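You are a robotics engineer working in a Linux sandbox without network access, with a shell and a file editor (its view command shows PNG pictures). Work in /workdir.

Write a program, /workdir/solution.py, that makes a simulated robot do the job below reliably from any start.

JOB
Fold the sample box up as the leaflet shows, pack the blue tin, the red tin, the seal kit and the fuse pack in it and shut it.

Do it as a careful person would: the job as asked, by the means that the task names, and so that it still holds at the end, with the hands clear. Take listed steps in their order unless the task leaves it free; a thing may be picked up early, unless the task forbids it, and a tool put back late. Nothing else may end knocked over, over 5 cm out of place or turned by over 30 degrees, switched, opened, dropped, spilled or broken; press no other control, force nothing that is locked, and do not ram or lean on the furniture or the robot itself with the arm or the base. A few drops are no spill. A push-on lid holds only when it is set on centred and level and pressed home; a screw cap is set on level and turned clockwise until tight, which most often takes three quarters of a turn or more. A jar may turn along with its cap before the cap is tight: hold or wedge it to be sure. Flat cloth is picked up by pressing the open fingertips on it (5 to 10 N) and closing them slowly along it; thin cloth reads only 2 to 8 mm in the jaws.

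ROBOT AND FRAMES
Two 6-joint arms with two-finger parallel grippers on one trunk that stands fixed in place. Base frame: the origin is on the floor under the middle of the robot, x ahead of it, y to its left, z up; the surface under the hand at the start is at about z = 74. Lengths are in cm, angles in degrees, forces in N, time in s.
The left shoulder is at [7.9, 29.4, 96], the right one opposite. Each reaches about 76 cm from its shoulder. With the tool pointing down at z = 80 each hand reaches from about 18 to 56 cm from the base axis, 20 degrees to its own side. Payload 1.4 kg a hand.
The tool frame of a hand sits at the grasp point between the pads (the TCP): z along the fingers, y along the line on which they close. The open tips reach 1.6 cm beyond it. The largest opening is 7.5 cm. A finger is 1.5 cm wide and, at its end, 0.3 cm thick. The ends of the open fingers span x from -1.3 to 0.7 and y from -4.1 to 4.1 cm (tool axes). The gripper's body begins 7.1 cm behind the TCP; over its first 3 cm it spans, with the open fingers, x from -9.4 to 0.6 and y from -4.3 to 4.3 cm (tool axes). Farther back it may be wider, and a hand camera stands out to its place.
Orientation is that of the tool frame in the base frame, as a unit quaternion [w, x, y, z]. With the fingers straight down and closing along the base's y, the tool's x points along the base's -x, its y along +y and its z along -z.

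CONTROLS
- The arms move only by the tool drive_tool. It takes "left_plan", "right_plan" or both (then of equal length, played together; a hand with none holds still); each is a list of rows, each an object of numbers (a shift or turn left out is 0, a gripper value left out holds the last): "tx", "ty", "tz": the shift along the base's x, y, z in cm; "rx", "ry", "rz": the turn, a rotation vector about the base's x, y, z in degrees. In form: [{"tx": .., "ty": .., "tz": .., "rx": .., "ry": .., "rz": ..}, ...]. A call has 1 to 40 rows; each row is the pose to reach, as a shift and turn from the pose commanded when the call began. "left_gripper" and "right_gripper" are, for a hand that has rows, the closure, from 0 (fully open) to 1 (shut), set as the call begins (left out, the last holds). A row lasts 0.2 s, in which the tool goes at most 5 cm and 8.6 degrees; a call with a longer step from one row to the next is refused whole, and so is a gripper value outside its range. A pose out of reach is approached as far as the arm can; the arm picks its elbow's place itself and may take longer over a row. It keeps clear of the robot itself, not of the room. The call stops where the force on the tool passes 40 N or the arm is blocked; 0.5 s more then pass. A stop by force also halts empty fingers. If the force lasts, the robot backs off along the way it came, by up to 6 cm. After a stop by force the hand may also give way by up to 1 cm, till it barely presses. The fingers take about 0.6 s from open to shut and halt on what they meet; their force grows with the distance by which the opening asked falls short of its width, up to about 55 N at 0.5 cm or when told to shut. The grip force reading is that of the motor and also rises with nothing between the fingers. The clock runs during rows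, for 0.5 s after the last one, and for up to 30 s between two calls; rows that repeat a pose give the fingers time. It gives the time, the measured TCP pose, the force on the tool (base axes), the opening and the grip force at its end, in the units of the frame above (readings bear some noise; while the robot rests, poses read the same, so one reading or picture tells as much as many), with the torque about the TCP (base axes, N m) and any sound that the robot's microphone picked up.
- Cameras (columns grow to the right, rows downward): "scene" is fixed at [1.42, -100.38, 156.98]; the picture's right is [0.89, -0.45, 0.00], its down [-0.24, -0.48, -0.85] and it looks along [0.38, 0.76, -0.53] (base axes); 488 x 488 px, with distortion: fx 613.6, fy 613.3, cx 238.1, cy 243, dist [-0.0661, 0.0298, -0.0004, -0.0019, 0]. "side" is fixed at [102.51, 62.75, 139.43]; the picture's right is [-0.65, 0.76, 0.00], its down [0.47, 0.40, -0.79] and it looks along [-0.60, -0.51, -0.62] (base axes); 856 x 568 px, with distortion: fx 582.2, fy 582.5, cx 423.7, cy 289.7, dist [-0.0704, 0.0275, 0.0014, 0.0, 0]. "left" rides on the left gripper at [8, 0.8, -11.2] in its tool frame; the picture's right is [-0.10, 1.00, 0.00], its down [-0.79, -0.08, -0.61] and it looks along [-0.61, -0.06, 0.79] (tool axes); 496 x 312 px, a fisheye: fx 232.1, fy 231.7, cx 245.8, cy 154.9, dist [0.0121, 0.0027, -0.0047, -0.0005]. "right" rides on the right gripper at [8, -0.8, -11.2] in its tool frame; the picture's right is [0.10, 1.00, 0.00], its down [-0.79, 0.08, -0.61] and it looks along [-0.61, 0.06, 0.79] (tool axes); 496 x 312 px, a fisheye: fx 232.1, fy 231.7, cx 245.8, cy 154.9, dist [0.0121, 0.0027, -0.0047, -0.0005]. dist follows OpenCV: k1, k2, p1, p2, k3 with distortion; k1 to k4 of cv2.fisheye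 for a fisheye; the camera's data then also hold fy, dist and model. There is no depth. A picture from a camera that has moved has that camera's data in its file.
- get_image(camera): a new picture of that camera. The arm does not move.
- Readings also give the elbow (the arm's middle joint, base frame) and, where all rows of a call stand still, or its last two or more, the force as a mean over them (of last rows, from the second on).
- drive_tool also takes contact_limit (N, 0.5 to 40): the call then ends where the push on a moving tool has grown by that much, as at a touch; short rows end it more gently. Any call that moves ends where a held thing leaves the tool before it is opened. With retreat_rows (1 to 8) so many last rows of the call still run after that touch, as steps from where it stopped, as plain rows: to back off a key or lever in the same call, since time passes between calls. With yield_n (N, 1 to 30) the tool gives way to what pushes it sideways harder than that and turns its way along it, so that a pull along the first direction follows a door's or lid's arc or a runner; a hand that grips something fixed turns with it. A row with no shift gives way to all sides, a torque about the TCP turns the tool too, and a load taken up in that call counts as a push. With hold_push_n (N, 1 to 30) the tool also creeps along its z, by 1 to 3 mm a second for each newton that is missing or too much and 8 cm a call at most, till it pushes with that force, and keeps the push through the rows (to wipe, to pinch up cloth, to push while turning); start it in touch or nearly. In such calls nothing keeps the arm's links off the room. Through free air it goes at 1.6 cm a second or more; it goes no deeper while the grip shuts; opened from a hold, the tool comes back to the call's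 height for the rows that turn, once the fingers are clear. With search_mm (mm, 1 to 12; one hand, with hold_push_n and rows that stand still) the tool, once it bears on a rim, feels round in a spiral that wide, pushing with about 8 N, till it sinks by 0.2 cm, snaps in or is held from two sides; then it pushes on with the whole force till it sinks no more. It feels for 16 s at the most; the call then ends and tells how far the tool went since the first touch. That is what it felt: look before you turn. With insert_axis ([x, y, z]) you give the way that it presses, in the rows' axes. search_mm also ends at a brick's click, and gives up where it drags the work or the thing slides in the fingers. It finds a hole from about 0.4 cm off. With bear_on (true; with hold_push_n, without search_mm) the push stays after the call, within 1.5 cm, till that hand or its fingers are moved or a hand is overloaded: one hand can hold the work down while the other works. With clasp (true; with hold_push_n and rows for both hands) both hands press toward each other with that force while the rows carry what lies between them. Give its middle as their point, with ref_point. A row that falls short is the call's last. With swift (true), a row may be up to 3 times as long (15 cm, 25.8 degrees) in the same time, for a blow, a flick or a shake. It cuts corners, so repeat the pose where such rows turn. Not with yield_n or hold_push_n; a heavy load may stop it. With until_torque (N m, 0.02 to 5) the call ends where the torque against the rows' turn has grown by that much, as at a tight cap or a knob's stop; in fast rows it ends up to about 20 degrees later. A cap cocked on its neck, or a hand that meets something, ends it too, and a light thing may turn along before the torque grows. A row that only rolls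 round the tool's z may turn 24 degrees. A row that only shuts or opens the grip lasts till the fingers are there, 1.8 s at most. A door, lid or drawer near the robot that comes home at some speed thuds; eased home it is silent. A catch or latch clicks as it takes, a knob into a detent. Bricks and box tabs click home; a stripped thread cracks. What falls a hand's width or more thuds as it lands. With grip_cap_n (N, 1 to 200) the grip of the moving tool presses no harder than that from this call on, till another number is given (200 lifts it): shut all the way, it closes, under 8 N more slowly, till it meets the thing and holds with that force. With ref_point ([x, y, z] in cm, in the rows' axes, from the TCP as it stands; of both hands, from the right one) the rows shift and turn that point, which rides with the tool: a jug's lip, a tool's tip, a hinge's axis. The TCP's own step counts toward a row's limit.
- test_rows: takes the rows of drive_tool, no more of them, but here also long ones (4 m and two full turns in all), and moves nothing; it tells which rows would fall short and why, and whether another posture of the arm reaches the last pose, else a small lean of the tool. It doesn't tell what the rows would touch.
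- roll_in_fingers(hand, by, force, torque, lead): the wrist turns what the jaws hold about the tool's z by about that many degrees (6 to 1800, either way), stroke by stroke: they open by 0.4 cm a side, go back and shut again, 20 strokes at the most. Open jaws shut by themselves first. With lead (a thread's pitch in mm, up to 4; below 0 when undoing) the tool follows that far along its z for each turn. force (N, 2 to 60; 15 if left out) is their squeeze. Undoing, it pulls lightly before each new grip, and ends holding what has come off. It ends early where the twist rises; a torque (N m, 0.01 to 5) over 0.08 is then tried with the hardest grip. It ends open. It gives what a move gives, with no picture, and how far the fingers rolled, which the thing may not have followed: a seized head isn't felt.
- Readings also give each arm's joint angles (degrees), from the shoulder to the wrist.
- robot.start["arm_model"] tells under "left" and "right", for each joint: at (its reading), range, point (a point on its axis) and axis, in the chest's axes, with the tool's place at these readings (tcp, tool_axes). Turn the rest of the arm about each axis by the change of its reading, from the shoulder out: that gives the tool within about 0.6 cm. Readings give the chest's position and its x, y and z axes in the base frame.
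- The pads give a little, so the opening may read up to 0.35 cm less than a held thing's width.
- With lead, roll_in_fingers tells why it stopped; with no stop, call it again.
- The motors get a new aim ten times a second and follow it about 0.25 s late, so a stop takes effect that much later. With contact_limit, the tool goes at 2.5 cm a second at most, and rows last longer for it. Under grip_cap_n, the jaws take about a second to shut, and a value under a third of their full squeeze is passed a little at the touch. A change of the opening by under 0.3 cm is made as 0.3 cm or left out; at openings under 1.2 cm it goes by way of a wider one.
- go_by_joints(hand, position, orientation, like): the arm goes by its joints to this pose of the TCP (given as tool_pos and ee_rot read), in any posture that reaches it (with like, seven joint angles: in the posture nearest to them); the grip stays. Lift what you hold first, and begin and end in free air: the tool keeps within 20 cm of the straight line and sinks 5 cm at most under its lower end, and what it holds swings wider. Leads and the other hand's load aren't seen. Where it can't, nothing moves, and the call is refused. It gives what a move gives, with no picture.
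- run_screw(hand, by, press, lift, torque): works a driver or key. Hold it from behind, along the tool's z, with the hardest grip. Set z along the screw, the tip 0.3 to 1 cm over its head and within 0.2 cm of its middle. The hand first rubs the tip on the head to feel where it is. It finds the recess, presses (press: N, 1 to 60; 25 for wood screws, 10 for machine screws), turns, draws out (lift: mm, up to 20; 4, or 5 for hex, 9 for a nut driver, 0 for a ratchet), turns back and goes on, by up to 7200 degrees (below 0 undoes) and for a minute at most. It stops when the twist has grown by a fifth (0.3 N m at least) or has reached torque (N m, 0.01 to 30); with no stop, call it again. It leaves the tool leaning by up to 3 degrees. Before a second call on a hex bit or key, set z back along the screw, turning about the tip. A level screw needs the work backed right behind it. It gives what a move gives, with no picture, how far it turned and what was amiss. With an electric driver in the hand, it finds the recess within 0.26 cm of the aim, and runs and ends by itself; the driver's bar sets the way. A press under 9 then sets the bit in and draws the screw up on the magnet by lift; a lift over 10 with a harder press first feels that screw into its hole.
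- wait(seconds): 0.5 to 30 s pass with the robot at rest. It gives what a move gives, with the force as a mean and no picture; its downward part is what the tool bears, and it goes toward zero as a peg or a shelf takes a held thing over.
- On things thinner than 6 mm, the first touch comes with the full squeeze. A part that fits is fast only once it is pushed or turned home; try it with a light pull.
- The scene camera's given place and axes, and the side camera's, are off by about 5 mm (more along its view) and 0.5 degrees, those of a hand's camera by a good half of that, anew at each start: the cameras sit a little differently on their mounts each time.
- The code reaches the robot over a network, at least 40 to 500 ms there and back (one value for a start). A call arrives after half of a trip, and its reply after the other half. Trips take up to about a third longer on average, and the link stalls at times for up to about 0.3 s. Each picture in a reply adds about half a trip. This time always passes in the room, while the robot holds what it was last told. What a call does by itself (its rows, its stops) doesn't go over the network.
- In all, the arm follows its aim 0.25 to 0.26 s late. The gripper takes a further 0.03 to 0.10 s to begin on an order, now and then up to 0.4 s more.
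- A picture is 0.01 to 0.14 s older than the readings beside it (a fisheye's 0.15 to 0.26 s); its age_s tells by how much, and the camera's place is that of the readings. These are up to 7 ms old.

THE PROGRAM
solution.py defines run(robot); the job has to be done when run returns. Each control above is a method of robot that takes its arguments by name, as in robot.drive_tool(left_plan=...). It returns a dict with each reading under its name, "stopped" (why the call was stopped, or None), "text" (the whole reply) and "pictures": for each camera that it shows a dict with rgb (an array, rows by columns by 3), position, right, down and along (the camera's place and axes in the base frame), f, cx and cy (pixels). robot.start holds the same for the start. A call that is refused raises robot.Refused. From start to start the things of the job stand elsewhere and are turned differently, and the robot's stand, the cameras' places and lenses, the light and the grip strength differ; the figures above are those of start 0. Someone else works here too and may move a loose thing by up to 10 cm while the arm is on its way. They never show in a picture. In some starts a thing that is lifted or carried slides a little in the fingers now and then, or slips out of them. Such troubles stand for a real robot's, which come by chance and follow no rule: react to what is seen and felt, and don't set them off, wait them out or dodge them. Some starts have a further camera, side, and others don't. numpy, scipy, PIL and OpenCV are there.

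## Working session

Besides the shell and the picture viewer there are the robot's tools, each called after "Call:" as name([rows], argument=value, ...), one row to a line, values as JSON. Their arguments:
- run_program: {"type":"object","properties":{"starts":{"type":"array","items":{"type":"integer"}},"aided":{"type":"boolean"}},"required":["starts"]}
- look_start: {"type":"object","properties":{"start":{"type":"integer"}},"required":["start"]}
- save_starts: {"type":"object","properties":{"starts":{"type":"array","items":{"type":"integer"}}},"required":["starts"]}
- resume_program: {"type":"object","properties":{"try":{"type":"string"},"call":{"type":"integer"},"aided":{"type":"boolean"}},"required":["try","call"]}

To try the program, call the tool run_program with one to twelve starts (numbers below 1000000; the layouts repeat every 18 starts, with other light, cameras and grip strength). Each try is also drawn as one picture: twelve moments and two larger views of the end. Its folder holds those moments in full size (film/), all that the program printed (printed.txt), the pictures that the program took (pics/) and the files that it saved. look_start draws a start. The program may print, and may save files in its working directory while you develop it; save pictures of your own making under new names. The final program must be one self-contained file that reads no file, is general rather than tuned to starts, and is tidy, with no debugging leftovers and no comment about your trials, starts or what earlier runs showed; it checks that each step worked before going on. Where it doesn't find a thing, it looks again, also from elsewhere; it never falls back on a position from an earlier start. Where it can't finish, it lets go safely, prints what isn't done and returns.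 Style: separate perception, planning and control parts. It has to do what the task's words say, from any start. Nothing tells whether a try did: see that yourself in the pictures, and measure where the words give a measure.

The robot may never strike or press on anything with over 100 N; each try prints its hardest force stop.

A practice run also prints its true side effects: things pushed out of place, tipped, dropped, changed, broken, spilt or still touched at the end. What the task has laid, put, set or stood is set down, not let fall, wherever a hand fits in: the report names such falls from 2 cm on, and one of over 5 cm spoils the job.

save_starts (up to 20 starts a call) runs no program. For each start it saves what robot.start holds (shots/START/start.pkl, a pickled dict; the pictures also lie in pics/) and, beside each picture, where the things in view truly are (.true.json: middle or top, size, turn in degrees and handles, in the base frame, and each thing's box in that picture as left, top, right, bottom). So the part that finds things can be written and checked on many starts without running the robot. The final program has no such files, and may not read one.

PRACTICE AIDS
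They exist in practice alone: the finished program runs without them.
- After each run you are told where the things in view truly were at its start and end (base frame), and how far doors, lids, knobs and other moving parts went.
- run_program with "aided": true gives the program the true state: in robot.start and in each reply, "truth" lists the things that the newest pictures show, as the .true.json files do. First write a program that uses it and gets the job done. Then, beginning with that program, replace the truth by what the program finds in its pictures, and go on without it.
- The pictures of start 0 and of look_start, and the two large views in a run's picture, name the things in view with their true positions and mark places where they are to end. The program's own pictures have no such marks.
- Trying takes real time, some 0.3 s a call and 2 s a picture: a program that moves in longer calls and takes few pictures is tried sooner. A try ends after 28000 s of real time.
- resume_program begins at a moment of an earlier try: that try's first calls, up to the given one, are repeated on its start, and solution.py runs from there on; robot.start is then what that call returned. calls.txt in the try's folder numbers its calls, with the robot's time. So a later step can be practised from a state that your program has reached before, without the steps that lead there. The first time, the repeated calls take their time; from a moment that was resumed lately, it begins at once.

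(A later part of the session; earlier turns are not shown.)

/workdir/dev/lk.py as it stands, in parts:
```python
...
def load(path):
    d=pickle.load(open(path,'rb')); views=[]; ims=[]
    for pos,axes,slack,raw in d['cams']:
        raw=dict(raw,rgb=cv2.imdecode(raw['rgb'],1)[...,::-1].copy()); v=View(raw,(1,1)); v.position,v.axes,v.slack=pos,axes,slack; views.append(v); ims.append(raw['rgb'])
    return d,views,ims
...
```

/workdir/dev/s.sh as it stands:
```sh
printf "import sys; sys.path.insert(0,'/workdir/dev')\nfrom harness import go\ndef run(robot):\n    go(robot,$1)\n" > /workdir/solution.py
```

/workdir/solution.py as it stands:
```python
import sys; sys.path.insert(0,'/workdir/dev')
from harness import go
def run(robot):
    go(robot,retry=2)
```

```bash
cd /workdir; cat src/3_planning.py
```

```text
# =============================================================================
# Planning
# =============================================================================

TIP = vec(0.6, 0, 1.6)
OPEN = 7.5
DOWN = np.diag([-1.0, 1, -1])
BEAM_FRONT, BEAM_TOP = 16.0, 100.0

# Balls (x, y, z, radius in tool axes) that make up a finger, from its pad, and the rest of a hand.
FINGER_BALLS = np.array([(0.2, 0.2, 1.2, 0.4), (-1, 0.2, 0.6, 0.4), (0, 0.4, -1, 0.7), (-3, 0.3, -1, 0.6),
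                         (-5, 0.4, -2.7, 0.7), (-7, 0.4, -4.2, 0.7), (-9, 0.4, -5.6, 0.8), (0, 0.5, -3.5, 1),
                         (-3, 0.3, -4.5, 1.4)])
HAND_BALLS = np.array([(x, y, -8.3, 2.2) for x in (-1.5, -7.3) for y in (-5, 0, 5)] +
                      [(-4.4, 0, -12, 4.5), (-4.4, 0, -17, 4.5), (7.3, 0, -11.5, 2.5), (3, 0, -11, 2)])


class Way(namedtuple('Way', 'position axes force torque', defaults=(NONE, NONE))):
    """A pose of a hand, with the force and the torque that it is to exert there."""

    @property
    def tip(self):
        return self.position + self.axes @ TIP

    def shifted(self, by):
        return self._replace(position=self.position + by)

    def backed(self, by):
        """This pose drawn back along the fingers, exerting nothing."""
        return Way(self.position - self.axes[:, 2] * by, self.axes)

    def toward(self, other, share):
        axes = turn(turn_of(other.axes @ self.axes.T) * share) @ self.axes
        tip, force, torque = (a + (b - a) * share for a, b in
                              ((self.tip, other.tip), (self.force, other.force), (self.torque, other.torque)))
        return Way(tip - axes @ TIP, axes, force, torque)


def tool_axes(along, camera):
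    along = unit(along)
    across = unit(camera - along * (camera @ along))
    return np.stack([across, np.cross(along, across), along], 1)


def aim(box, tip, along, camera, finger=NONE, push=NONE, twist=NONE):
    """A way given in box axes. finger leads from between the fingertips to the one that is meant."""
    frame = box.frame()[0]
    axes, tip, force = tool_axes(frame @ along, frame @ camera), box.world(tip), frame @ push
    position = tip - axes @ TIP - frame @ finger
    return Way(position, axes, force, np.cross((tip - position) / 100, force) + box.mirror * frame @ twist)


def astride(box, v, z, slant=0, finger=0, push=(0, 0), u=-1.5):
    """A hand that closes along V, its fingers leaning toward the lid by slant.

    (u, v, z) is the place of the fingertip that lies by finger toward the lid from the middle.
    """
    rock = turn(U * slant)
    return aim(box, vec(u, v, z), rock @ -Z, -U, rock @ V * finger, vec(0, *push))


def crease_moment(angle, length):
    return 0.0006 * length * (8 + 0.38 * angle)


# --- the arms ----------------------------------------------------------------

Posture = namedtuple('Posture', 'position axes joints spindles')


class Chain:
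    """Kinematics of an arm with soft joints, which stand a little off their readings."""

    STIFFNESS = np.radians([80, 80, 80, 10, 10, 10])
    GIVE = vec(0, 0.08, 0, 0.85, 0.4, 0)
    WEIGHTS = 9.81 * vec(0, 1.47, 0.98, 0.47, 0.4, 0.7)

    def __init__(self, start, hand):
        model = start['arm_model'][hand]
        chest, origin = np.array(start['chest axes'], float).T, vec(*start['chest position'])
        used = norm(np.array(model['axis'], float)) > 0.5
        self.rest, self.limits = np.array(model['at'])[used], np.array(model['range'])[used]
        self.joints = np.array(model['point'])[used] @ chest.T + origin
        self.spindles = unit(np.array(model['axis'])[used] @ chest.T)
        self.position, self.axes = chest @ model['tcp'] + origin, turn(turn_of(chest @ np.array(model['tool_axes']).T))
        self.offsets = np.zeros(6)
        joints = self.joints
        self.heading = atan(*(joints[1] - joints[0])[1::-1])
        ahead = vec(cos(self.heading), sin(self.heading), 0)
        wrist = joints[5] + self.spindles[5] * ((joints[4] - joints[5]) @ self.spindles[5])
        links = np.diff([joints[1], joints[2], joints[3], wrist], axis=0)
        self.wrist, self.lengths = self.axes.T @ (wrist - self.position), norm(links)
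        self.slopes = (atan(links @ ahead, links[:, 2]) + [180, 0, 0]) % 360 - [180, 0, 0]
        self.shoulder = (joints[1] - joints[0]) @ ahead

    def posture(self, angles):
        axes, shift, joints, spindles = np.eye(3), NONE, [], []
        for joint, spindle, change in zip(self.joints, self.spindles, angles - self.rest):
            joints.append(axes @ joint + shift)
            spindles.append(axes @ spindle)
            axes = axes @ turn(spindle * change)
            shift = joints[-1] - axes @ joint
        return Posture(axes @ self.position + shift, axes @ self.axes, np.array(joints), np.array(spindles))

    def way(self, angles):
        return Way(*self.posture(angles)[:2])

    def solve(self, way):
        """Joint angles for a pose, and by how much the arm is too short for it."""
        def between(a, b, about):
            return atan(np.linalg.det([a, b, about]), a @ b)

        wrist = way.position + way.axes @ self.wrist - self.joints[0]
        heading = atan(wrist[1], wrist[0])
        ahead = vec(cos(heading), sin(heading), 0)
        upper, fore, short = self.lengths
        last = atan(way.axes[:, 2] @ ahead, way.axes[2, 2]) % 360
        out = wrist @ ahead - self.shoulder - short * sin(last)
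        up = wrist[2] + self.joints[0, 2] - self.joints[1, 2] - short * cos(last)
        span = np.hypot(out, up)
        bend = np.degrees(np.arccos(np.clip((span ** 2 - upper ** 2 - fore ** 2) / (2 * upper * fore), -1, 1)))
        first = atan(out, up) - atan(fore * sin(bend), upper + fore * cos(bend))
        pitches = np.diff(vec(first, first + bend, last) - self.slopes, prepend=0)
        swing, spindles = wrap(heading - self.heading) * self.spindles[0, 2], self.spindles
        left = (turn(spindles[0] * swing) @ turn(spindles[1] * pitches.sum())).T @ way.axes @ self.axes.T
        angles = self.rest + vec(swing, *pitches, between(spindles[5], left @ spindles[5], spindles[4]),
                                 between(left.T @ spindles[4], spindles[4], spindles[5]))
        angles[5] = wrap(angles[5])
        return angles, max(0, span - upper - fore)

    def torques(self, angles, way):
        """The torques that the arm's weight puts on the joints, and those that the way's push takes."""
        position, axes, joints, spindles = self.posture(angles)
        middles = np.vstack([joints[0], (joints[1:4] + joints[2:5]) / 2, joints[5], position + axes @ (-4.4, 0, -9.5)])
        arms = np.triu(np.ones((6, 6)))[..., None] * (middles - joints[:, None]) * self.WEIGHTS[:, None] / 100
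        weight = (np.cross(arms.sum(1), -Z) * spindles).sum(1)
        return weight, ((np.cross((position - joints) / 100, way.force) + way.torque) * spindles).sum(1)

    def actual(self, read, exerting=Way(NONE, DOWN)):
        """Where the hand truly is when it reads as this pose."""
        angles = self.solve(read)[0]
        weight, push = self.torques(angles, exerting)
        return self.way(angles + self.offsets + self.GIVE * (weight - push))

    def drive(self, way):
        """The motor angles at a way, those to command for its push, and the arm's shortfall."""
        angles, shortfall = self.solve(way)
        weight, push = self.torques(angles, way)
        motors = angles - self.offsets - self.GIVE * (weight - push)
        return motors, motors + push / self.STIFFNESS, shortfall

    def leeway(self, angles):
        return min((angles - self.limits[:, 0]).min(), (self.limits[:, 1] - angles).min(), angles[2] - 12)

    def margin(self, way):
        """How many degrees the arm has to spare for a way; below zero it can't be reached."""
        motors, command, shortfall = self.drive(way)
        rest, lead = self.way(motors), self.way(command)
        strain = min(12.4 - norm(lead.position - rest.position), 22 - norm(turn_of(lead.axes @ rest.axes.T)))
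        return min(self.leeway(motors), self.leeway(command), 3 * beam_clearance(hand_balls(lead, OPEN)),
                   10 * strain) - 100 * shortfall

    def balls(self, angles, gap, load=0):
        posture = self.posture(angles)
        elbow, wrist, knuckle = posture.joints[2:5]
        links = np.vstack([np.linspace(elbow, wrist, 5), knuckle])
        return np.vstack([hand_balls(posture, gap, load), np.c_[links, np.full(6, 5.0)]])


def hand_balls(way, gap, load=0):
    """The balls of a hand in the base frame; load is the radius of a thing that it holds."""
    finger = FINGER_BALLS + (0, gap / 2, 0, 0)
    held = [(-0.5 + (load - 1) * cos(a), (load - 1) * sin(a), 1, 1.1) for a in range(0, 360, 45) if load]
    balls = np.vstack([finger, finger * (1, -1, 1, 1), HAND_BALLS, np.reshape(held, (-1, 4))])
    return np.c_[balls[:, :3] @ way.axes.T + way.position, balls[:, 3]]


def beam_clearance(balls):
    """How far the balls stay from the beam that carries the arms."""
    return np.maximum(balls[:, 0] - balls[:, 3] - BEAM_FRONT, balls[:, 2] - balls[:, 3] - BEAM_TOP).min()


class Room:
    """What an arm has to keep clear of: points, the balls of the other arm, the table and the beam."""

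    def __init__(self, points, other):
        self.tree, self.other = cKDTree(points), other

    def around(self, balls):
        apart = norm(balls[:, None, :3] - self.other[:, :3]) - balls[:, 3:] - self.other[:, 3]
        return min((self.tree.query(balls[:, :3])[0] - balls[:, 3]).min(), apart.min() - 2, beam_clearance(balls) + 1)

    def clearance(self, balls):
        return min(self.around(balls), (balls[:, 2] - balls[:, 3]).min() - TABLE)


def routes(chain, start, goal, room, gap, load=0):
    """Lists of ways that lead from start to goal with room to spare, the shortest first."""
    def clearance(angles):
        return min(room.clearance(chain.balls(angles, gap, load)), chain.leeway(angles) / 2)

    def clear(angles):
        position = chain.way(angles).position
        needed = min(2.5, *(spare + 0.25 * norm(position - end.position) for spare, end in zip(spares, (start, goal))))
        return clearance(angles) > needed - 0.4

    def leg(a, b):
        return np.linspace(stops[a], stops[b], int(abs((stops[a] - stops[b]) * pace).max() / 3) + 2)[1:]

    def passable(a, b):
        if (a, b) not in known:
            known[a, b] = all(clear(angles) for angles in leg(a, b)[::-1])
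        return known[a, b]

    def ways(path):
        return [chain.way(angles) for a, b in zip(path, path[1:]) for angles in leg(a, b)][:-1] + [goal]

    pace, known = vec(1.3, 1.3, 1, 0.7, 0.7, 0.5), {}
    stops = [chain.solve(start)[0], chain.solve(goal)[0]]
    spares = [clearance(angles) for angles in stops]
    if passable(0, 1):
        yield ways([0, 1])
    chance = np.random.default_rng(0)
    vias = [way for end in (start, goal) for by in (4, 9) for way in (end.backed(by), end.shifted(Z * by))]
    for share in np.clip(chance.uniform(-0.4, 1.4, 160), 0, 1):
        way = chain.way(stops[0] + (stops[1] - stops[0]) * share)
        vias.append(Way(way.position + chance.normal(Z * 4, (7, 9, 5)), turn(chance.normal(0, 10, 3)) @ way.axes))
    stops += [angles for angles, shortfall in map(chain.solve, vias) if not shortfall and clear(angles)][:70]
    length = norm((np.array(stops)[:, None] - stops) * pace) + 8
    between = range(2, len(stops))
    paths = [(0, a, 1) for a in between] + [(0, a, b, 1) for a in between for b in between if a != b]
    for path in sorted(paths, key=lambda path: sum(length[a, b] for a, b in zip(path, path[1:]))):
        if passable(0, path[1]) and passable(path[-2], 1) and passable(*path[1:3]):
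            yield ways(path)


Sighting = namedtuple('Sighting', 'read camera fit mount')


def camera_move(read, actual, mount, camera):
    """Shift and turn from a hand camera's given pose to its true one."""
    position = actual.position + actual.axes @ (read.axes.T @ (camera - read.position) + mount[:3])
    return np.r_[position - camera, turn_of(actual.axes @ turn(mount[3:]) @ read.axes.T)]


def fit_arms(chains, sightings, blank):
    """Joint offsets and camera mounts that explain both hands' views of the blank, and where it truly lies."""
    def misses(state):
        spin, middle, out = turn(Z * state[2]), blank.world(NONE), [state[:3] / 0.5]
        for chain, seen, own in zip(chains, sightings, state[3:].reshape(2, 12)):
            chain.offsets = own[:6]
            out += [own[:6] / (0.6, 1, 1, 2, 2, 1.5), (own[6:9] - np.median([s.mount for s in seen], 0)) / 0.07, own[9:] / 0.3]
            for s in seen:
                model, move = camera_move(s.read, chain.actual(s.read), own[6:], s.camera), s.fit.moves
                place = middle + spin @ (s.camera + move[:3] - middle) + vec(*state[:2], 0)
                miss = np.r_[s.camera + model[:3] - place, turn_of(turn(model[3:]) @ (spin @ turn(move[3:])).T)]
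                doubt = 0.5 * np.linalg.inv(s.fit.information) + np.diag(np.repeat((0.07, 0.12), 3) ** 2)
                out.append(np.linalg.solve(np.linalg.cholesky(doubt), miss))
        return np.concatenate(out)

    chains = [copy.copy(chain) for chain in chains]
    state = least_squares(misses, np.zeros(27), loss='soft_l1', f_scale=2, max_nfev=25).x
    blank = blank.but({name: blank[name] + change for name, change in zip(('x', 'y', 'yaw'), state)})
    return state[3:].reshape(2, 2, 6), blank, np.sqrt(np.mean(misses(state) ** 2))


# --- the box -----------------------------------------------------------------

# Places (x, y, yaw) of the box at which the hands can do each part of the folding.
FOR_NEAR_SIDE, FOR_FAR_SIDE, FOR_FRONT = (40.8, -4, 0), (34.5, -4, -5), (35.6, -4, -5)
FOR_LID, FOR_WINGS, FOR_PACKING = (38, -7, 5), (41.5, -8, 21), (38, -5, 3)

Edge = namedtuple('Edge', 'crease outward width camera pitches sideways')
EDGES = {'far side': Edge((HALF_WIDTH, -5), U, 4.93, -V, (10, -5), 3),
         'near side': Edge((-HALF_WIDTH, -5), -U, 4.93, -V, (15, 15), 3),
         'inner': Edge((-2.6, -14.4), -V, 5.15, -U, (9, 9), 4)}


class Bite:
    """Raising a panel off the table: one finger pins the card behind the crease, the other draws the panel up."""

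    PRESS = 24

    def __init__(self, box, edge, angle):
        self.box, self.edge, self.pitch = box, edge, edge.pitches[int(angle > 7)]
        self.steep = angle > 24
        self.span = 7.1 if self.steep else 6.65
        self.depth = min(5.7, self.span - edge.width * cos(angle if self.steep else max(0, angle - 8)))

    def way(self, rock=-2, gap=OPEN, height=0, press=0, moment=0, out=0):
        edge, hinge = self.edge, np.cross(self.edge.outward, Z)
        rocked = turn(hinge * rock)
        return aim(self.box, vec(*edge.crease, CARD + height) - edge.outward * (self.depth - out),
                   rocked @ lean(self.pitch, -edge.camera), rocked @ edge.camera, -rocked @ edge.outward * gap / 2,
                   -(Z + edge.outward * edge.sideways / self.PRESS) * press, hinge * moment)

    def rocked(self, rock, gap):
        return self.way(rock, gap, press=self.PRESS, moment=min(0.2, rock * 0.015))

    def gap(self, rock, angle):
        """The opening at which the tip of the drawing finger holds the panel at an angle."""
        return (self.depth * sin(angle) + CARD) / sin(angle - rock)


def slope(angle):
    """The directions along a panel that rises toward the lid by an angle, and out of its inner face."""
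    return vec(0, cos(angle), sin(angle)), vec(0, -sin(angle), cos(angle))


def on_lid(back, lid, along, off=0):
    """A point of the lid's outer face, for these slopes of the back wall and of the lid."""
    hinge = vec(0, HALF_DEPTH, CARD / 2) + slope(back)[0] * WALL
    return hinge + slope(lid)[0] * along - slope(lid)[1] * (CARD / 2 + off)


def slide_path(box, goal):
    """Places on the way of a slide, which keeps to the robot's side of the straight line."""
    lead = 2 if goal['x'] < box['x'] else 1
    return [box.but({name: box[name] + (goal[name] - box[name]) * min(1, share * (lead if name == 'x' else 1))
                     for name in ('x', 'y', 'yaw')}) for share in np.linspace(0, 1, 5)]


def swept_cells(box):
    """The cells of the table that the box and the fingers pass over during the folding."""
    def patch(box, near, far):
        return box.world([(-4, near, 0), (6, near, 0), (6, far, 0), (-4, far, 0)])

    tray = box.but(dict.fromkeys([name for name in CREASES if 'side' in name or 'ear' in name] + ['front', 'top', 'inner'], 90))
    boxes = slide_path(box, box.placed(*FOR_NEAR_SIDE)) + [box.placed(*FOR_FAR_SIDE), tray.placed(*FOR_LID)]
    outlines = [outline for b in boxes + [tray.placed(*FOR_WINGS).but(back=30)] for outline in b.outlines()]
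    outlines += [patch(box.placed(*FOR_FRONT), -25, -19), patch(box.placed(*FOR_LID), 35, 42)]
    return cells_under(outlines)


# --- the things --------------------------------------------------------------

Grip = namedtuple('Grip', 'name arm heading slant width gap')


def holding_way(foot, heading, slant=0):
    """The hand that holds a thing, its camera toward heading and its fingers leaning the other way by slant."""
    camera = vec(cos(heading), sin(heading), 0)
    axes = tool_axes(lean(slant, -camera), camera)
    return Way(foot + camera * (1.1 - slant / 30) + Z * 0.35 - axes @ TIP, axes)


def grips(thing, arms):
    """The ways of taking a thing, the safest first."""
    kind = thing.kind
    sides = [(0, kind.width), (180, kind.width)]
    if not kind.round and kind.length < OPEN - 1:
        sides += [(90, kind.length), (270, kind.length)]
    options = [(slant + 2 * abs(askew) * (not kind.round) + 10 * (width > kind.width),
                Grip(thing['name'], arm, thing['yaw'] + side + askew, slant, width,
                     width + 1.3 if thing.in_tray else OPEN))
               for arm in arms for slant in (0, 14, 28, 40) for side, width in sides
               for askew in (range(0, 180, 15) if kind.round else (0, -13, 13, -25, 25))]
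    return sorted(options, key=lambda option: option[0])


def usable(arm, way, room, gap):
    """How much room and reach an arm has to spare for setting down or taking up at a way."""
    reach = min(arm.chain.margin(way), arm.chain.margin(way.backed(6))) / 4
    if reach < 0.5:
        return min(reach, 0)
    balls = [arm.chain.balls(arm.chain.solve(w)[0], gap) for w in (way, way.backed(3), way.backed(6))]
    return min(reach, *(room.around(b) + 0.5 for b in balls))


def slots(box, thing, others, arm):
    """Free places for a thing in the box, as (foot, heading), those on the arm's own side first."""
    places = []
    for row in (arm.side * box.mirror, -arm.side * box.mirror):
        v = 7.7 - thing.kind.length / 2 if row > 0 else thing.kind.length / 2 - 6.4
        toward = box.frame()[0] @ V * row
        places += [(box.world(vec(u, v, CARD)), atan(toward[1], toward[0])) for u in (4.3, -4.3)]
    return [place for place in places if all(norm(other.foot - place[0]) > 5 for other in others)]


def lies_well(thing, box):
    """Whether a thing in the tray leaves room for the wings and the flap of the lid."""
    u, v, _ = box.local(thing.corners()).T
    return abs(u).max() < 8.5 and v.min() > -7.5 and v.max() < 9.5


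def free_spots(thing, others, free, shoulder):
    """Places on free cells of the table that an arm reaches with ease, the nearest to the thing first."""
    cells, spare = GRID[::4, ::4], distance_to(~free)[::4, ::4]
    reach = norm(cells[..., :2] - shoulder[:2])
    good = (spare > thing.radius + 3) & (reach > 25) & (reach < 47) & (cells[..., 0] > 27)
    for other in others:
        good &= norm(cells - other.foot) > thing.radius + other.radius + 4.5
    return sorted(cells[good], key=lambda cell: norm(cell - thing.foot))
```

```bash
cd /workdir; cat src/1_model.py
```

```text
"""Fold the sample box as its leaflet shows, pack the four things in it and shut it.

Parts: geometry and models, perception, planning, control, and the steps of the job.
Lengths are in cm, angles in degrees, forces in N and torques in N m.
"""
import copy
import re
from collections import namedtuple

import cv2
import numpy as np
from scipy.optimize import least_squares
from scipy.spatial import cKDTree
from scipy.spatial.transform import Rotation


class Trouble(Exception):
    """A step cannot be finished."""


# =============================================================================
# Geometry
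# =============================================================================

TABLE = 74.0
X, Y, Z = np.eye(3)
NONE = np.zeros(3)


def vec(*parts):
    return np.array(parts, float)


def norm(a):
    return np.linalg.norm(a, axis=-1)


def unit(a):
    return np.asarray(a, float) / (norm(a)[..., None] + 1e-12)


def sin(degrees):
    return np.sin(np.radians(degrees))


def cos(degrees):
    return np.cos(np.radians(degrees))


def atan(y, x):
    return np.degrees(np.arctan2(y, x))


def wrap(degrees):
    return (degrees + 180) % 360 - 180


def turn(vector):
    """Rotation matrix of a rotation vector."""
    return cv2.Rodrigues(np.radians(np.asarray(vector, float)))[0]


def turn_of(matrix):
    """Rotation vector of a rotation matrix."""
    return np.degrees(Rotation.from_matrix(matrix).as_rotvec())


def lean(degrees, toward):
    """The direction that points down, leaning toward a level direction."""
    return unit(toward) * sin(degrees) - Z * cos(degrees)


def along_outline(outline, step):
    """Points along a closed outline, at most step apart, with the outline's direction at each."""
    points, directions = [], []
    for a, b in zip(outline, np.roll(outline, -1, 0)):
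        count = int(np.ceil(norm(b - a) / step))
        points += [a + (b - a) * i / count for i in range(count)]
        directions += [unit(b - a)] * count
    return np.array(points), np.array(directions)


# =============================================================================
# Models of the box and of the things that go in it
# =============================================================================
# Box axes: the origin lies on the table under the middle of the base, U points away from
# the robot and V toward the lid. The blank is symmetric, so one whose lid lies to the right
# is the mirror image of one whose lid lies to the left.

U, V = X, Y
CARD = 0.3
HALF_WIDTH, HALF_DEPTH, WALL = 9.65, 9.15, 4.92
EAR_CREASE, WING_CREASE, LID = 8.82, 9.2, 17.29
FRONT_RIDGE = -8.85
SIDES = {'far': 1, 'near': -1}
ENDS = {'front': -1, 'back': 1}

Panel = namedtuple('Panel', 'parent crease outward outline')


def _panels():
    def panel(parent, crease, outward, outline):
        return Panel(parent, vec(*crease, CARD / 2), outward, np.array([(u, v, CARD / 2) for u, v in outline]))

    def middle(parent, outward, v, half):
        return panel(parent, (0, v), outward, half + [(-u, w) for u, w in half[::-1]])

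    panels = {
        'base': middle(None, V, 0, [(9.65, -9.15), (9.65, 9.15)]),
        'front': middle('base', -V, -9.15, [(9.65, -14.07), (9.65, -9.15)]),
        'top': middle('front', -V, -14.07, [(9.4, -14.74), (9.4, -14.07)]),
        'inner': middle('top', -V, -14.74, [(3.6, -19.55), (3.65, -19.85), (6.9, -19.85), (6.95, -19.55),
                                            (9.05, -19.55), (9.35, -14.74)]),
        'back': middle('base', V, 9.15, [(9.65, 9.15), (9.65, 14.07)]),
        'lid': middle('back', V, 14.07, [(9.2, 14.07), (9.2, 31.36)]),
        'flap': middle('lid', V, 31.36, [(8.65, 31.36), (7.55, 35.35)])}
    for side, sign in SIDES.items():
        for name, parent, (u0, v0), outward, outline in (
                ('side', 'base', (9.65, 0), U * sign, [(9.65, -8.82), (14.58, -8.82), (14.58, 8.82), (9.65, 8.82)]),
                ('front ear', side + ' side', (0, -8.82), -V,
                 [(9.95, -14.9), (13.3, -14.9), (14.4, -12.9), (14.4, -8.82), (9.95, -8.82)]),
                ('back ear', side + ' side', (0, 8.82), V,
                 [(9.95, 8.82), (14.4, 8.82), (14.4, 12.5), (13.4, 14.45), (9.95, 14.45)]),
                ('wing', 'lid', (9.2, 0), U * sign,
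                 [(9.2, 14.6), (10.4, 15.25), (11.8, 16.7), (13.3, 19.05), (13.3, 29.0), (9.2, 30.6)])):
            panels[f'{side} {name}'] = panel(parent, (u0 * sign, v0), outward, [(u * sign, v) for u, v in outline])
    return panels


PANELS = _panels()
CREASES = list(PANELS)[1:]


def _surface(outline):
    grid = np.mgrid[-14:15:2, -19:36:2].reshape(2, -1).T
    inside = [(u, v, CARD / 2) for u, v in grid.tolist() if cv2.pointPolygonTest(np.float32(outline[:, :2]), (u, v), False) > 0]
    return np.vstack([along_outline(outline, 1.5)[0], np.reshape(inside, (-1, 3))])


class Box(dict):
    """Place of the box (x, y, yaw), its tilt about the foot of the front wall and the angle of each crease."""

    RIMS = [along_outline(panel.outline, 2.5)[0] for panel in PANELS.values()]
    SURFACES = [_surface(panel.outline) for panel in PANELS.values()]

    @classmethod
    def flat(cls, x, y, yaw):
        return cls(dict.fromkeys(CREASES, 0.0), x=x, y=y, yaw=wrap(yaw), tilt=0.0)

    def but(self, changes=(), **more):
        box = Box(self)
        box.update(changes, **more)
        return box

    @property
    def mirror(self):
        return 1 if abs(wrap(self['yaw'])) < 90 else -1

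    def placed(self, x, y, yaw):
        """This box at a place that is given for a lid lying to the left."""
        yaw = yaw if self.mirror > 0 else 180 - yaw
        return self.but(x=x, y=y * self.mirror, yaw=self['yaw'] + wrap(yaw - self['yaw']))

    def frame(self):
        """Axes and origin of the box in the base frame."""
        level = turn(Z * self['yaw']) * [self.mirror, 1, 1]
        axes = level @ turn(U * self['tilt'])
        return axes, vec(self['x'], self['y'], TABLE) + (level - axes) @ (-V * (HALF_DEPTH + CARD / 2))

    def world(self, point):
        axes, origin = self.frame()
        return origin + np.asarray(point) @ axes.T

    def local(self, point):
        axes, origin = self.frame()
        return (point - origin) @ axes

    def panel_frames(self):
        """For each panel, the turn and the shift that take it from the flat blank to where it is."""
        frames = {'base': self.frame()}
        for name in CREASES:
            panel = PANELS[name]
            axes, origin = frames[panel.parent]
            out, c, s = panel.outward, cos(self[name]), sin(self[name])
            fold = np.eye(3) + (c - 1) * (np.outer(out, out) + np.outer(Z, Z)) + s * (np.outer(Z, out) - np.outer(out, Z))
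            frames[name] = axes @ fold, origin + axes @ (panel.crease - fold @ panel.crease)
        return list(frames.values())

    def outlines(self):
        return [rim @ axes.T + origin for rim, (axes, origin) in zip(self.RIMS, self.panel_frames())]

    def surface(self):
        return np.vstack([points @ axes.T + origin for points, (axes, origin) in zip(self.SURFACES, self.panel_frames())])

    def distance(self, other):
        """How far the base or the lid would have to move to lie as in the other box."""
        return max(norm(self.world(V * v) - other.world(V * v)) for v in (-12, 22))


Kind = namedtuple('Kind', 'length width round')
THING_HEIGHT = 1.8
THINGS = {'blue tin': Kind(5.5, 5.5, True), 'red tin': Kind(5.5, 5.5, True),
          'seal kit': Kind(7.0, 4.6, False), 'fuse pack': Kind(6.2, 4.0, False)}


class Thing(dict):
    """Place of a tin or a pack: name, x, y, yaw of its length, and z of its foot."""

    def but(self, changes=(), **more):
        thing = Thing(self)
        thing.update(changes, **more)
        return thing

    @property
    def kind(self):
        return THINGS[self['name']]

    @property
    def foot(self):
        return vec(self['x'], self['y'], self['z'])

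    @property
    def in_tray(self):
        return self['z'] > TABLE

    @property
    def radius(self):
        return (self.kind.length if self.kind.round else np.hypot(self.kind.length, self.kind.width)) / 2

    def corners(self):
        if self.kind.round:
            ring = [(cos(a), sin(a), 0) for a in range(0, 360, 20)]
        else:
            ring = [(1, 1, 0), (1, -1, 0), (-1, -1, 0), (-1, 1, 0)]
        ring = np.array(ring) * vec(self.kind.length / 2, self.kind.width / 2, 0) @ turn(Z * self['yaw']).T
        return np.vstack([ring, ring + Z * THING_HEIGHT]) + self.foot
```

```bash
cd /workdir; ls runs | tail -8; cat dev/f.sh; sh dev/f.sh 099_start0 "== ck7" "== ck9" 40 200; echo; sh dev/f.sh 099_start4 "== ck7" "== ck9" 40 200; echo; sh dev/f.sh 099_start8 "== ck7" "== ck11" 60 200
```

```text
095_start8
096_start8
097_start0
098_start0
099_start0
099_start12
099_start4
099_start8
# f.sh RUN from to max
sed -n "/${2:-.}/,/${3:-zzzz}/p" /workdir/runs/$1/log.txt | sed -E 's/; the commanded[^)]*//; s/stopped in row [0-9]+ //; s/ v3 s0\.[6-9][0-9]//; s/ r[0-9] / /; s/ \([0-9]+s cpu[0-9]+\)//; s/the force on the tool passed its limit at/FORCE/; s/\(the readings[^)]*\)?//; s/a move was cut short//; s/ L[0-9]+ / /; s/the held thing left the tool/LEFT/; s/front (-?[0-9])/f\1/g; s/top (-?[0-9])/t\1/g; s/inner (-?[0-9])/i\1/g' | cut -c1-${5:-125} | head -${4:-40}
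== ck7 n388 t549 fold the back ears in (34.3,-3.0,-3) fs 84 ffe 81 fbe 80 ns 84 nfe 83 nbe 83
 look 396 e(0.3,0.3,1) at(34.3,-3.0,-3) f1/-0 t-1/0 i-0/0
 404 r [-3.2 -16.1 2 ] d[-0.2 -0.7 0.4] F[0 7 -25] g5.83 fs 84 ns 84 t21 i15
 look 410 e(0.3,0.4,1) at(34.2,-3.2,-3) f2/0 t1/6 i4/2
 418 r [-3.3 -15.9 1.9] d[-0.3 -0.5 0.4] F[2 5 -26] g5.93 fs 84 ns 84 t27 i18
 look 424 e(0.2,0.3,1) at(34.1,-3.6,-3) f1/0 t4/10 i9/4
 look 438 e(0.2,0.3,1) at(34.1,-3.6,-3) f49/51 t3/13 i21/7
== ck8 n438 t627 raise the front wall (34.1,-3.6,-3) f51 t13 i7 fs 80 ffe 82 fbe 80 ns 82 nfe 83 nbe 83
== ck9 n458 t655 roll the front wall over (34.1,-3.6,-3) f91 t57 i122 fs 88 ffe 90 fbe 80 ns 88 nfe 90 nbe 83

== ck7 n438 t646 fold the back ears in (35.5,3.6,-173) f-1 i1 fs 82 ffe 82 fbe 82 ns 87 nfe 83 nbe 83
 look 446 e(0.1,0.1,-0) at(35.5,3.6,-173) f3/-1 t-4/0 i-3/1
 454 l [-3.1 -15.4 1.8] d[-0.3 -0.4 0.3] F[1 5 -26] g5.11 fs 82 ns 87 i1
 look 460 e(-0.0,0.2,-0) at(35.4,3.9,-173) f3/0 t-4/0 i0/1
 468 l [-3 -15.5 1.8] d[-0.4 -0.3 0.3] F[2 6 -26] g5.28 fs 82 ns 87 i1
 look 474 e(0.0,0.1,-0) at(35.4,4.2,-173) f3/0 t-6/0 i1/1
 482 l [-3.1 -15.6 1.8] d[-0.3 -0.3 0.3] F[1 6 -25] g5.33 fs 82 ns 87
 look 488 e(0.0,0.2,-0) at(35.4,4.4,-173) f3/0 t-7/0 i4/0
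 496 l [-3.1 -15.7 1.8] d[-0.4 -0.2 0.2] F[0 5 -26] g5.59 fs 82 ns 87
 look 502 e(0.1,0.2,-0) at(35.4,4.5,-173) f3/0 t-9/0 i5/0
 510 l [-3 -16.2 2 ] d[-0.3 -1.2 0.4] F[0 7 -25] g5.54 fs 82 ns 87 t15 i22
 look 526 e(-0.1,-0.1,-0) at(35.2,4.8,-173) f46/51 t2/4 i19/10
== ck8 n526 t790 raise the front wall (35.2,4.8,-173) f51 t4 i10 fs 80 ffe 82 fbe 82 ns 84 nfe 83 nbe 82
== ck9 n546 t818 roll the front wall over (35.3,4.8,-173) f90 t26 i120 fs 86 ffe 91 fbe 82 ns 86 nfe 91 nbe 82

== ck7 n412 t761 fold the back ears in (35.2,-3.5,-7) fs 86 ffe 82 fbe 84 ns 85 nfe 85 nbe 84
 look 420 e(-0.3,0.2,1) at(35.2,-3.5,-7) f2/0 t-1/-0 i-1/0
 428 r [-2.9 -15.7 1.8] d[-0.4 -0.1 0.2] F[1 5 -25] g5.54 fs 86 ns 85
 look 434 e(-0.3,0.3,1) at(35.2,-3.6,-7) f2/0 t-3/0 i1/0
 442 r [-2.9 -15.5 1.7] d[-0.3 -0.2 0.3] F[1 5 -26] g5.28 fs 86 ns 85
 look 448 e(-0.3,0.3,1) at(35.2,-3.8,-7) f2/0 t-5/0 i3/0
 456 r [-2.8 -16.2 2 ] d[-0.3 -0.9 0.4] F[1 7 -26] g5.87 fs 86 ns 85 t20 i16
 look 462 e(-0.3,0.3,1) at(35.1,-4.1,-7) f2/0 t-1/6 i8/3
 look 476 e(-0.3,0.3,1) at(35.1,-4.1,-7) f48/50 t5/8 i13/6
== ck8 n476 t884 raise the front wall (35.1,-4.1,-7) f50 t8 i6 fs 83 ffe 82 fbe 83 ns 84 nfe 85 nbe 84
== ck9 n496 t921 roll the front wall over (35.1,-4.2,-7) f90 t71 i109 fs 88 ffe 90 fbe 83 ns 88 nfe 90 nbe 84
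 TEXT 515 977.3 ['heard: click, click']
== ck10 n519 t984 lock the tabs (35.1,-4.4,-7) f90 t79 i100 fs 89 ffe 90 fbe 83 ns 89 nfe 90 nbe 84
 look 540 e(-0.0,0.1,1) at(37.5,-8.6,7) back 2/0 lid 4/12
PRINT 540 raise the lid: the back wall does not stay up (37.5,-8.6,7) f90 t78 i103 lid 12 flap 7 fs 89 ffe 90 fbe 83 ns 89 nfe 90 nbe 84
 right r [-1.4 -9 2.3] d[-0.2 -1.8 0.3] F[0 6 -13] g0.89 x 38
 look 549 e(-0.1,0.7,1) at(37.5,-8.6,7) back 2/0 lid 3/6
 look 568 e(0.0,0.3,0) at(37.6,-7.1,6) back 34/-0 lid 11/33
== ck11 n568 t1080 raise the lid (37.6,-7.1,6) f90 t77 i103 lid 33 flap 2 fs 89 ffe 90 fbe 84 ns 89 nfe 90 nbe 84
```

```bash
cd /workdir; python3 - <<'E'
import json
t=json.load(open('/workdir/shots/0/pics/000_scene.true.json')) if False else None
E
ls shots | head -30; ls start0/pics; python3 -c "
import json,glob
for p in glob.glob('/workdir/shots/0/**/*scene*.true.json',recursive=True):
    for t in json.load(open(p)) if isinstance(json.load(open(p)),list) else json.load(open(p)).get('things',[]):
        print({k:v for k,v in t.items() if k not in('box',)})
" | cut -c1-260 | head -40
```

```text
0
1
10
11
12
13
14
15
16
17
2
3
4
5
6
7
8
9
000_left.json
000_left.png
000_right.json
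000_right.png
000_scene.json
000_scene.png
000_side.json
000_side.png
{'name': 'sample box', 'centre': [46.0, 0.4, 74.1], 'size': [19.3, 18.3, 0.3], 'yaw': 6.0, 'tilt': 0, 'foot_top_z': [74.0, 74.3]}
{'name': 'blue tin', 'centre': [54.4, -24.9, 74.9], 'size': [5.5, 5.5, 1.8], 'yaw': -44.0, 'tilt': 0, 'foot_top_z': [74.0, 75.8]}
{'name': 'sample box inside', 'top': [46.0, 0.5, 74.3], 'size': [16.6, 14.6], 'yaw': 6.0}
{'name': 'red tin', 'centre': [54.4, -38.9, 74.9], 'size': [5.5, 5.5, 1.8], 'yaw': 2.0, 'tilt': 0, 'foot_top_z': [74.0, 75.8]}
{'name': 'seal kit', 'centre': [34.7, 40.5, 74.9], 'size': [7.0, 4.6, 1.8], 'yaw': 44.0, 'tilt': 0, 'foot_top_z': [74.0, 75.8]}
{'name': 'fuse pack', 'centre': [63.2, 46.7, 74.9], 'size': [6.2, 4.0, 1.8], 'yaw': -28.0, 'tilt': 0, 'foot_top_z': [74.0, 75.8]}
{'name': 'sample box left front ear', 'centre': [35.1, -12.5, 74.1], 'handles': [[36.3, -14.7, 74.1]], 'moves': 'turns', 'axis': [-1.0, -0.1, 0.0], 'pivot': [34.8, -9.6, 74.1], 'now': -0.0, 'shut_open': [90.0, 0.0]}
{'name': 'sample box left lid wing', 'centre': [32.7, 22.2, 74.1], 'handles': [[31.2, 23.2, 74.1]], 'moves': 'turns', 'axis': [-0.1, 1.0, 0.0], 'pivot': [34.6, 22.1, 74.1], 'now': 0.0, 'shut_open': [90.0, 0.0]}
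{'name': 'sample box left side', 'centre': [34.0, -0.8, 74.1], 'moves': 'turns', 'axis': [-0.1, 1.0, 0.0], 'pivot': [36.4, -0.6, 74.1], 'now': 0.0, 'shut_open': [90.0, 0.0]}
{'name': 'sample box left back ear', 'centre': [32.8, 10.7, 74.1], 'handles': [[33.6, 12.9, 74.1]], 'moves': 'turns', 'axis': [1.0, 0.1, 0.0], 'pivot': [33.0, 8.0, 74.1], 'now': 0.0, 'shut_open': [90.0, 0.0]}
{'name': 'sample box lid', 'centre': [43.8, 23.0, 74.1], 'moves': 'turns', 'axis': [1.0, 0.1, 0.0], 'pivot': [44.6, 14.4, 74.1], 'now': 0.0, 'shut_open': [90.0, 0.0]}
{'name': 'sample box back wall', 'centre': [44.9, 11.9, 74.1], 'moves': 'turns', 'axis': [1.0, 0.1, 0.0], 'pivot': [45.1, 9.5, 74.1], 'now': -0.0, 'shut_open': [90.0, 0.0]}
{'name': 'sample box front wall', 'centre': [47.2, -11.2, 74.1], 'moves': 'turns', 'axis': [-1.0, -0.1, 0.0], 'pivot': [46.9, -8.7, 74.1], 'now': -0.0, 'shut_open': [90.0, 0.0]}
{'name': 'sample box wall top', 'centre': [47.4, -14.0, 74.1], 'moves': 'turns', 'axis': [-1.0, -0.1, 0.0], 'pivot': [47.4, -13.6, 74.1], 'now': -0.0, 'shut_open': [90.0, 0.0]}
{'name': 'sample box lid flap', 'centre': [42.7, 33.6, 74.1], 'handles': [[42.6, 34.9, 74.1]], 'moves': 'turns', 'axis': [1.0, 0.1, 0.0], 'pivot': [42.9, 31.6, 74.1], 'now': 0.0, 'shut_open': [90.0, 0.0]}
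{'name': 'sample box inner wall', 'centre': [47.7, -16.7, 74.1], 'handles': [[47.9, -18.3, 74.1]], 'moves': 'turns', 'axis': [-1.0, -0.1, 0.0], 'pivot': [47.5, -14.3, 74.1], 'now': 0.0, 'shut_open': [90.0, 0.0]}
```

```bash
cd /workdir; sh dev/s.sh "'099_start4',8,8,trace=['roll_front','sweep']"; cat solution.py
```

```text
import sys; sys.path.insert(0,'/workdir/dev')
from harness import go
def run(robot):
    go(robot,'099_start4',8,8,trace=['roll_front','sweep'])
```

Call:
resume_program(try="099_start4", call=526, aided=true)

```text
start 4: the program ran to its end; ended at 817 s after 20 calls; force stops 0; side effects: sample box is still touched; sample box front is still touched; sample box roll is still touched; sample box inner is still touched; picture: runs/100_start4/film.png
truly, at the start (base frame, cm): sample box middle [40.9, 2.1, 74.1], turned 169.0 degrees; blue tin middle [56.0, -26.7, 74.9], turned 159.0 degrees; sample box inside top [40.8, 2.0, 74.3], turned 169.0 degrees; red tin middle [28.3, -38.5, 74.9], turned 125.0 degrees; seal kit middle [50.0, 26.9, 74.9], turned 166.0 degrees; fuse pack middle [29.4, 35.8, 74.9], turned 44.0 degrees; sample box right lid wing middle [25.5, -18.3, 74.1], turned to 0.0 degrees (shut 90.0, open 0.0); sample box lid middle [36.5, -20.2, 74.1], turned to 0.0 degrees (shut 90.0, open 0.0); sample box right front ear middle [31.2, 16.0, 74.1], turned to -0.0 degrees (shut 90.0, open 0.0); sample box right back ear middle [26.8, -6.9, 74.1], turned to 0.0 degrees (shut 90.0, open 0.0); sample box back wall middle [38.6, -9.3, 74.1], turned to -0.0 degrees (shut 90.0, open 0.0); sample box right side middle [29.0, 4.5, 74.1], turned to 0.0 degrees (shut 90.0, open 0.0); sample box lid flap middle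 [34.4, -30.6, 74.1], turned to 0.0 degrees (shut 90.0, open 0.0); sample box front wall middle [43.1, 13.6, 74.1], turned to -0.0 degrees (shut 90.0, open 0.0); sample box wall top middle [43.6, 16.3, 74.1], turned to -0.0 degrees (shut 90.0, open 0.0); sample box inner wall middle [44.2, 19.0, 74.1], turned to 0.0 degrees (shut 90.0, open 0.0)
truly, at the end (base frame, cm): sample box middle [35.3, 4.8, 74.1], turned -173.0 degrees; blue tin middle [51.6, -37.6, 74.9], turned 147.0 degrees; sample box inside top [35.3, 4.6, 74.3], turned -173.0 degrees; red tin middle [28.3, -38.5, 74.9], turned 125.0 degrees; seal kit middle [50.0, 26.9, 74.9], turned 166.0 degrees; fuse pack middle [29.4, 35.8, 74.9], turned 44.0 degrees; sample box wall top middle [34.2, 13.6, 79.4], turned to 30.2 degrees (shut 90.0, open 0.0); sample box inner wall middle [34.4, 12.1, 77.7], turned to 114.4 degrees (shut 90.0, open 0.0); sample box front wall middle [34.2, 13.8, 76.6], turned to 90.5 degrees (shut 90.0, open 0.0); sample box back wall middle [36.7, -6.8, 74.1], turned to 0.0 degrees (shut 90.0, open 0.0); sample box right front ear middle [27.3, 12.6, 76.8], turned to 91.1 degrees (shut 90.0, open 0.0); sample box right back ear middle [29.3, -5.2, 76.8], turned to 82.4 degrees (shut 90.0, open 0.0); sample box left back ear middle [43.4, -3.5, 76.8], turned to 82.0 degrees (shut 90.0, open 0.0); sample box left front ear middle [41.1, 14.3, 76.8], turned to 91.1 degrees (shut 90.0, open 0.0); sample box right side middle [25.5, 3.6, 76.6], turned to 85.7 degrees (shut 90.0, open 0.0); sample box left side middle [45.0, 6.0, 76.6], turned to 85.3 degrees (shut 90.0, open 0.0)
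truly, parts that move: sample box right lid wing turns from 90 (shut) to 0 (open) degrees: 0 at the start, 0 to 0.1 on the way, 0.1 at the end; sample box lid turns from 90 (shut) to 0 (open) degrees: 0 at the start, -0.1 to 2.8 on the way, 0 at the end; sample box right front ear turns from 90 (shut) to 0 (open) degrees: -0 at the start, -27.9 to 160.4 on the way, 91.1 at the end; sample box right back ear turns from 90 (shut) to 0 (open) degrees: 0 at the start, -27.9 to 159.7 on the way, 82.4 at the end; sample box back wall turns from 90 (shut) to 0 (open) degrees: -0 at the start, -3.6 to 0.6 on the way, 0 at the end; sample box right side turns from 90 (shut) to 0 (open) degrees: 0 at the start, 0 to 146.4 on the way, 85.7 at the end; sample box lid flap turns from 90 (shut) to 0 (open) degrees: 0 at the start, 0 to 0.1 on the way, 0.1 at the end; sample box front wall turns from 90 (shut) to 0 (open) degrees: -0 at the start, -2.6 to 95.7 on the way, 90.5 at the end
```

```bash
cd /workdir; sh dev/f.sh 100_start4 . zzz 40 150; ls runs/100_start4 runs/100_start4/film
```

```text
 529 l [-1.5 -13.1 5.1] d[-0.1 0.2 -0 ] F[1 3 1] g7.49 f87 t5 i10 ffe 89 nfe 89 fs 79
 530 l [-1.5 -12.5 5.3] d[-0.1 0.4 0.2] F[-4 3 1] g7.49 f90 t5 i10 ffe 91 nfe 90 fs 79
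 531 l [-1.6 -12 5.2] d[-0.1 0.5 0.2] F[2 5 -1] g7.46 f92 t10 i14 ffe 100 nfe 107 fs 79
 532 l [-1.6 -11.5 5.1] d[-0.1 0.5 0.2] F[1 7 -3] g7.46 f94 t15 i17 ffe 110 nfe 128 fs 79
 533 l [-1.7 -11 4.8] d[-0.1 0.7 0.2] F[1 6 -7] g7.49 f95 t24 i20 ffe 122 nfe 140 fs 78
 534 l [-1.6 -10.5 4.3] d[-0 0.8 -0 ] F[-2 2 -8] g7.49 f96 t42 i20 ffe 121 nfe 138 fs 76
 535 l [-1.6 -10.5 4.1] d[-0 0.6 0.1] F[-1 3 -12] g7.49 f95 t48 i20 ffe 116 nfe 130 fs 76
 536 l [-1.8 -12.9 6.1] d[-0.3 0 -0.2] F[5 0 0] g7.49 f79 t26 i11 ffe 86 nfe 87 fs 76
 537 l [-1.9 -12 6.2] d[-0.3 -0.5 -0.1] F[-1 3 -2] g7.49 f84 t26 i11 ffe 88 nfe 88 fs 76
 538 l [-1.9 -10.7 5.6] d[-0.4 -0.3 0.2] F[-3 1 -2] g7.49 f91 t32 i14 ffe 97 nfe 96 fs 77
 539 l [-1.9 -9.8 4.6] d[-0.3 -0.3 0.3] F[-2 3 -6] g7.49 f93 t47 i20 ffe 105 nfe 106 fs 79
 540 l [-1.9 -9.7 4.2] d[-0.3 -0.3 1 ] F[1 4 -16] g7.49 f93 t48 i28 ffe 106 nfe 107 fs 80
 541 l [-1.9 -8.9 4.7] d[-0.4 -0.8 1.6] F[2 6 -21] g5.57 f92 t43 i46 ffe 106 nfe 106 fs 82
 542 l [-1.9 -8.6 5 ] d[-0.4 -0.8 2.6] F[1 8 -25] g4.75 f92 t46 i47 ffe 106 nfe 106 fs 83
 543 l [-2 -8.4 4.9] d[-0.4 -0.6 3.8] F[2 8 -29] g4.30 f92 t45 i51 ffe 105 nfe 106 fs 84
 544 l [-1.9 -7.9 4.9] d[-0.3 0.9 3.8] F[3 4 -24] g2.42 f92 t37 i66 ffe 103 nfe 103 fs 84
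 545 l [-1.9 -8.1 4.9] d[-0.3 0.7 3.8] F[1 4 -24] g2.09 f91 t28 i79 ffe 101 nfe 101 fs 84
 546 l [-1.9 -8.7 4.8] d[-0.3 0.1 3.7] F[1 3 -25] g0.86 f90 t30 i114 ffe 91 nfe 91 fs 85
== ck9 n546 t817 roll the front wall over (35.3,4.8,-173) f90 t30 i114 fs 85 ffe 91 fbe 82 ns 86 nfe 91 nbe 82
runs/100_start4:
calls.txt
ck8.pkl
ck9.pkl
film
film.png
job_src.py
log.txt
pics
printed.txt
solution.py

runs/100_start4/film:
00_0s.png
01_41s.png
02_70s.png
03_103s.png
04_138s.png
05_198s.png
06_246s.png
07_345s.png
08_433s.png
09_600s.png
10_701s.png
11_817s.png
```

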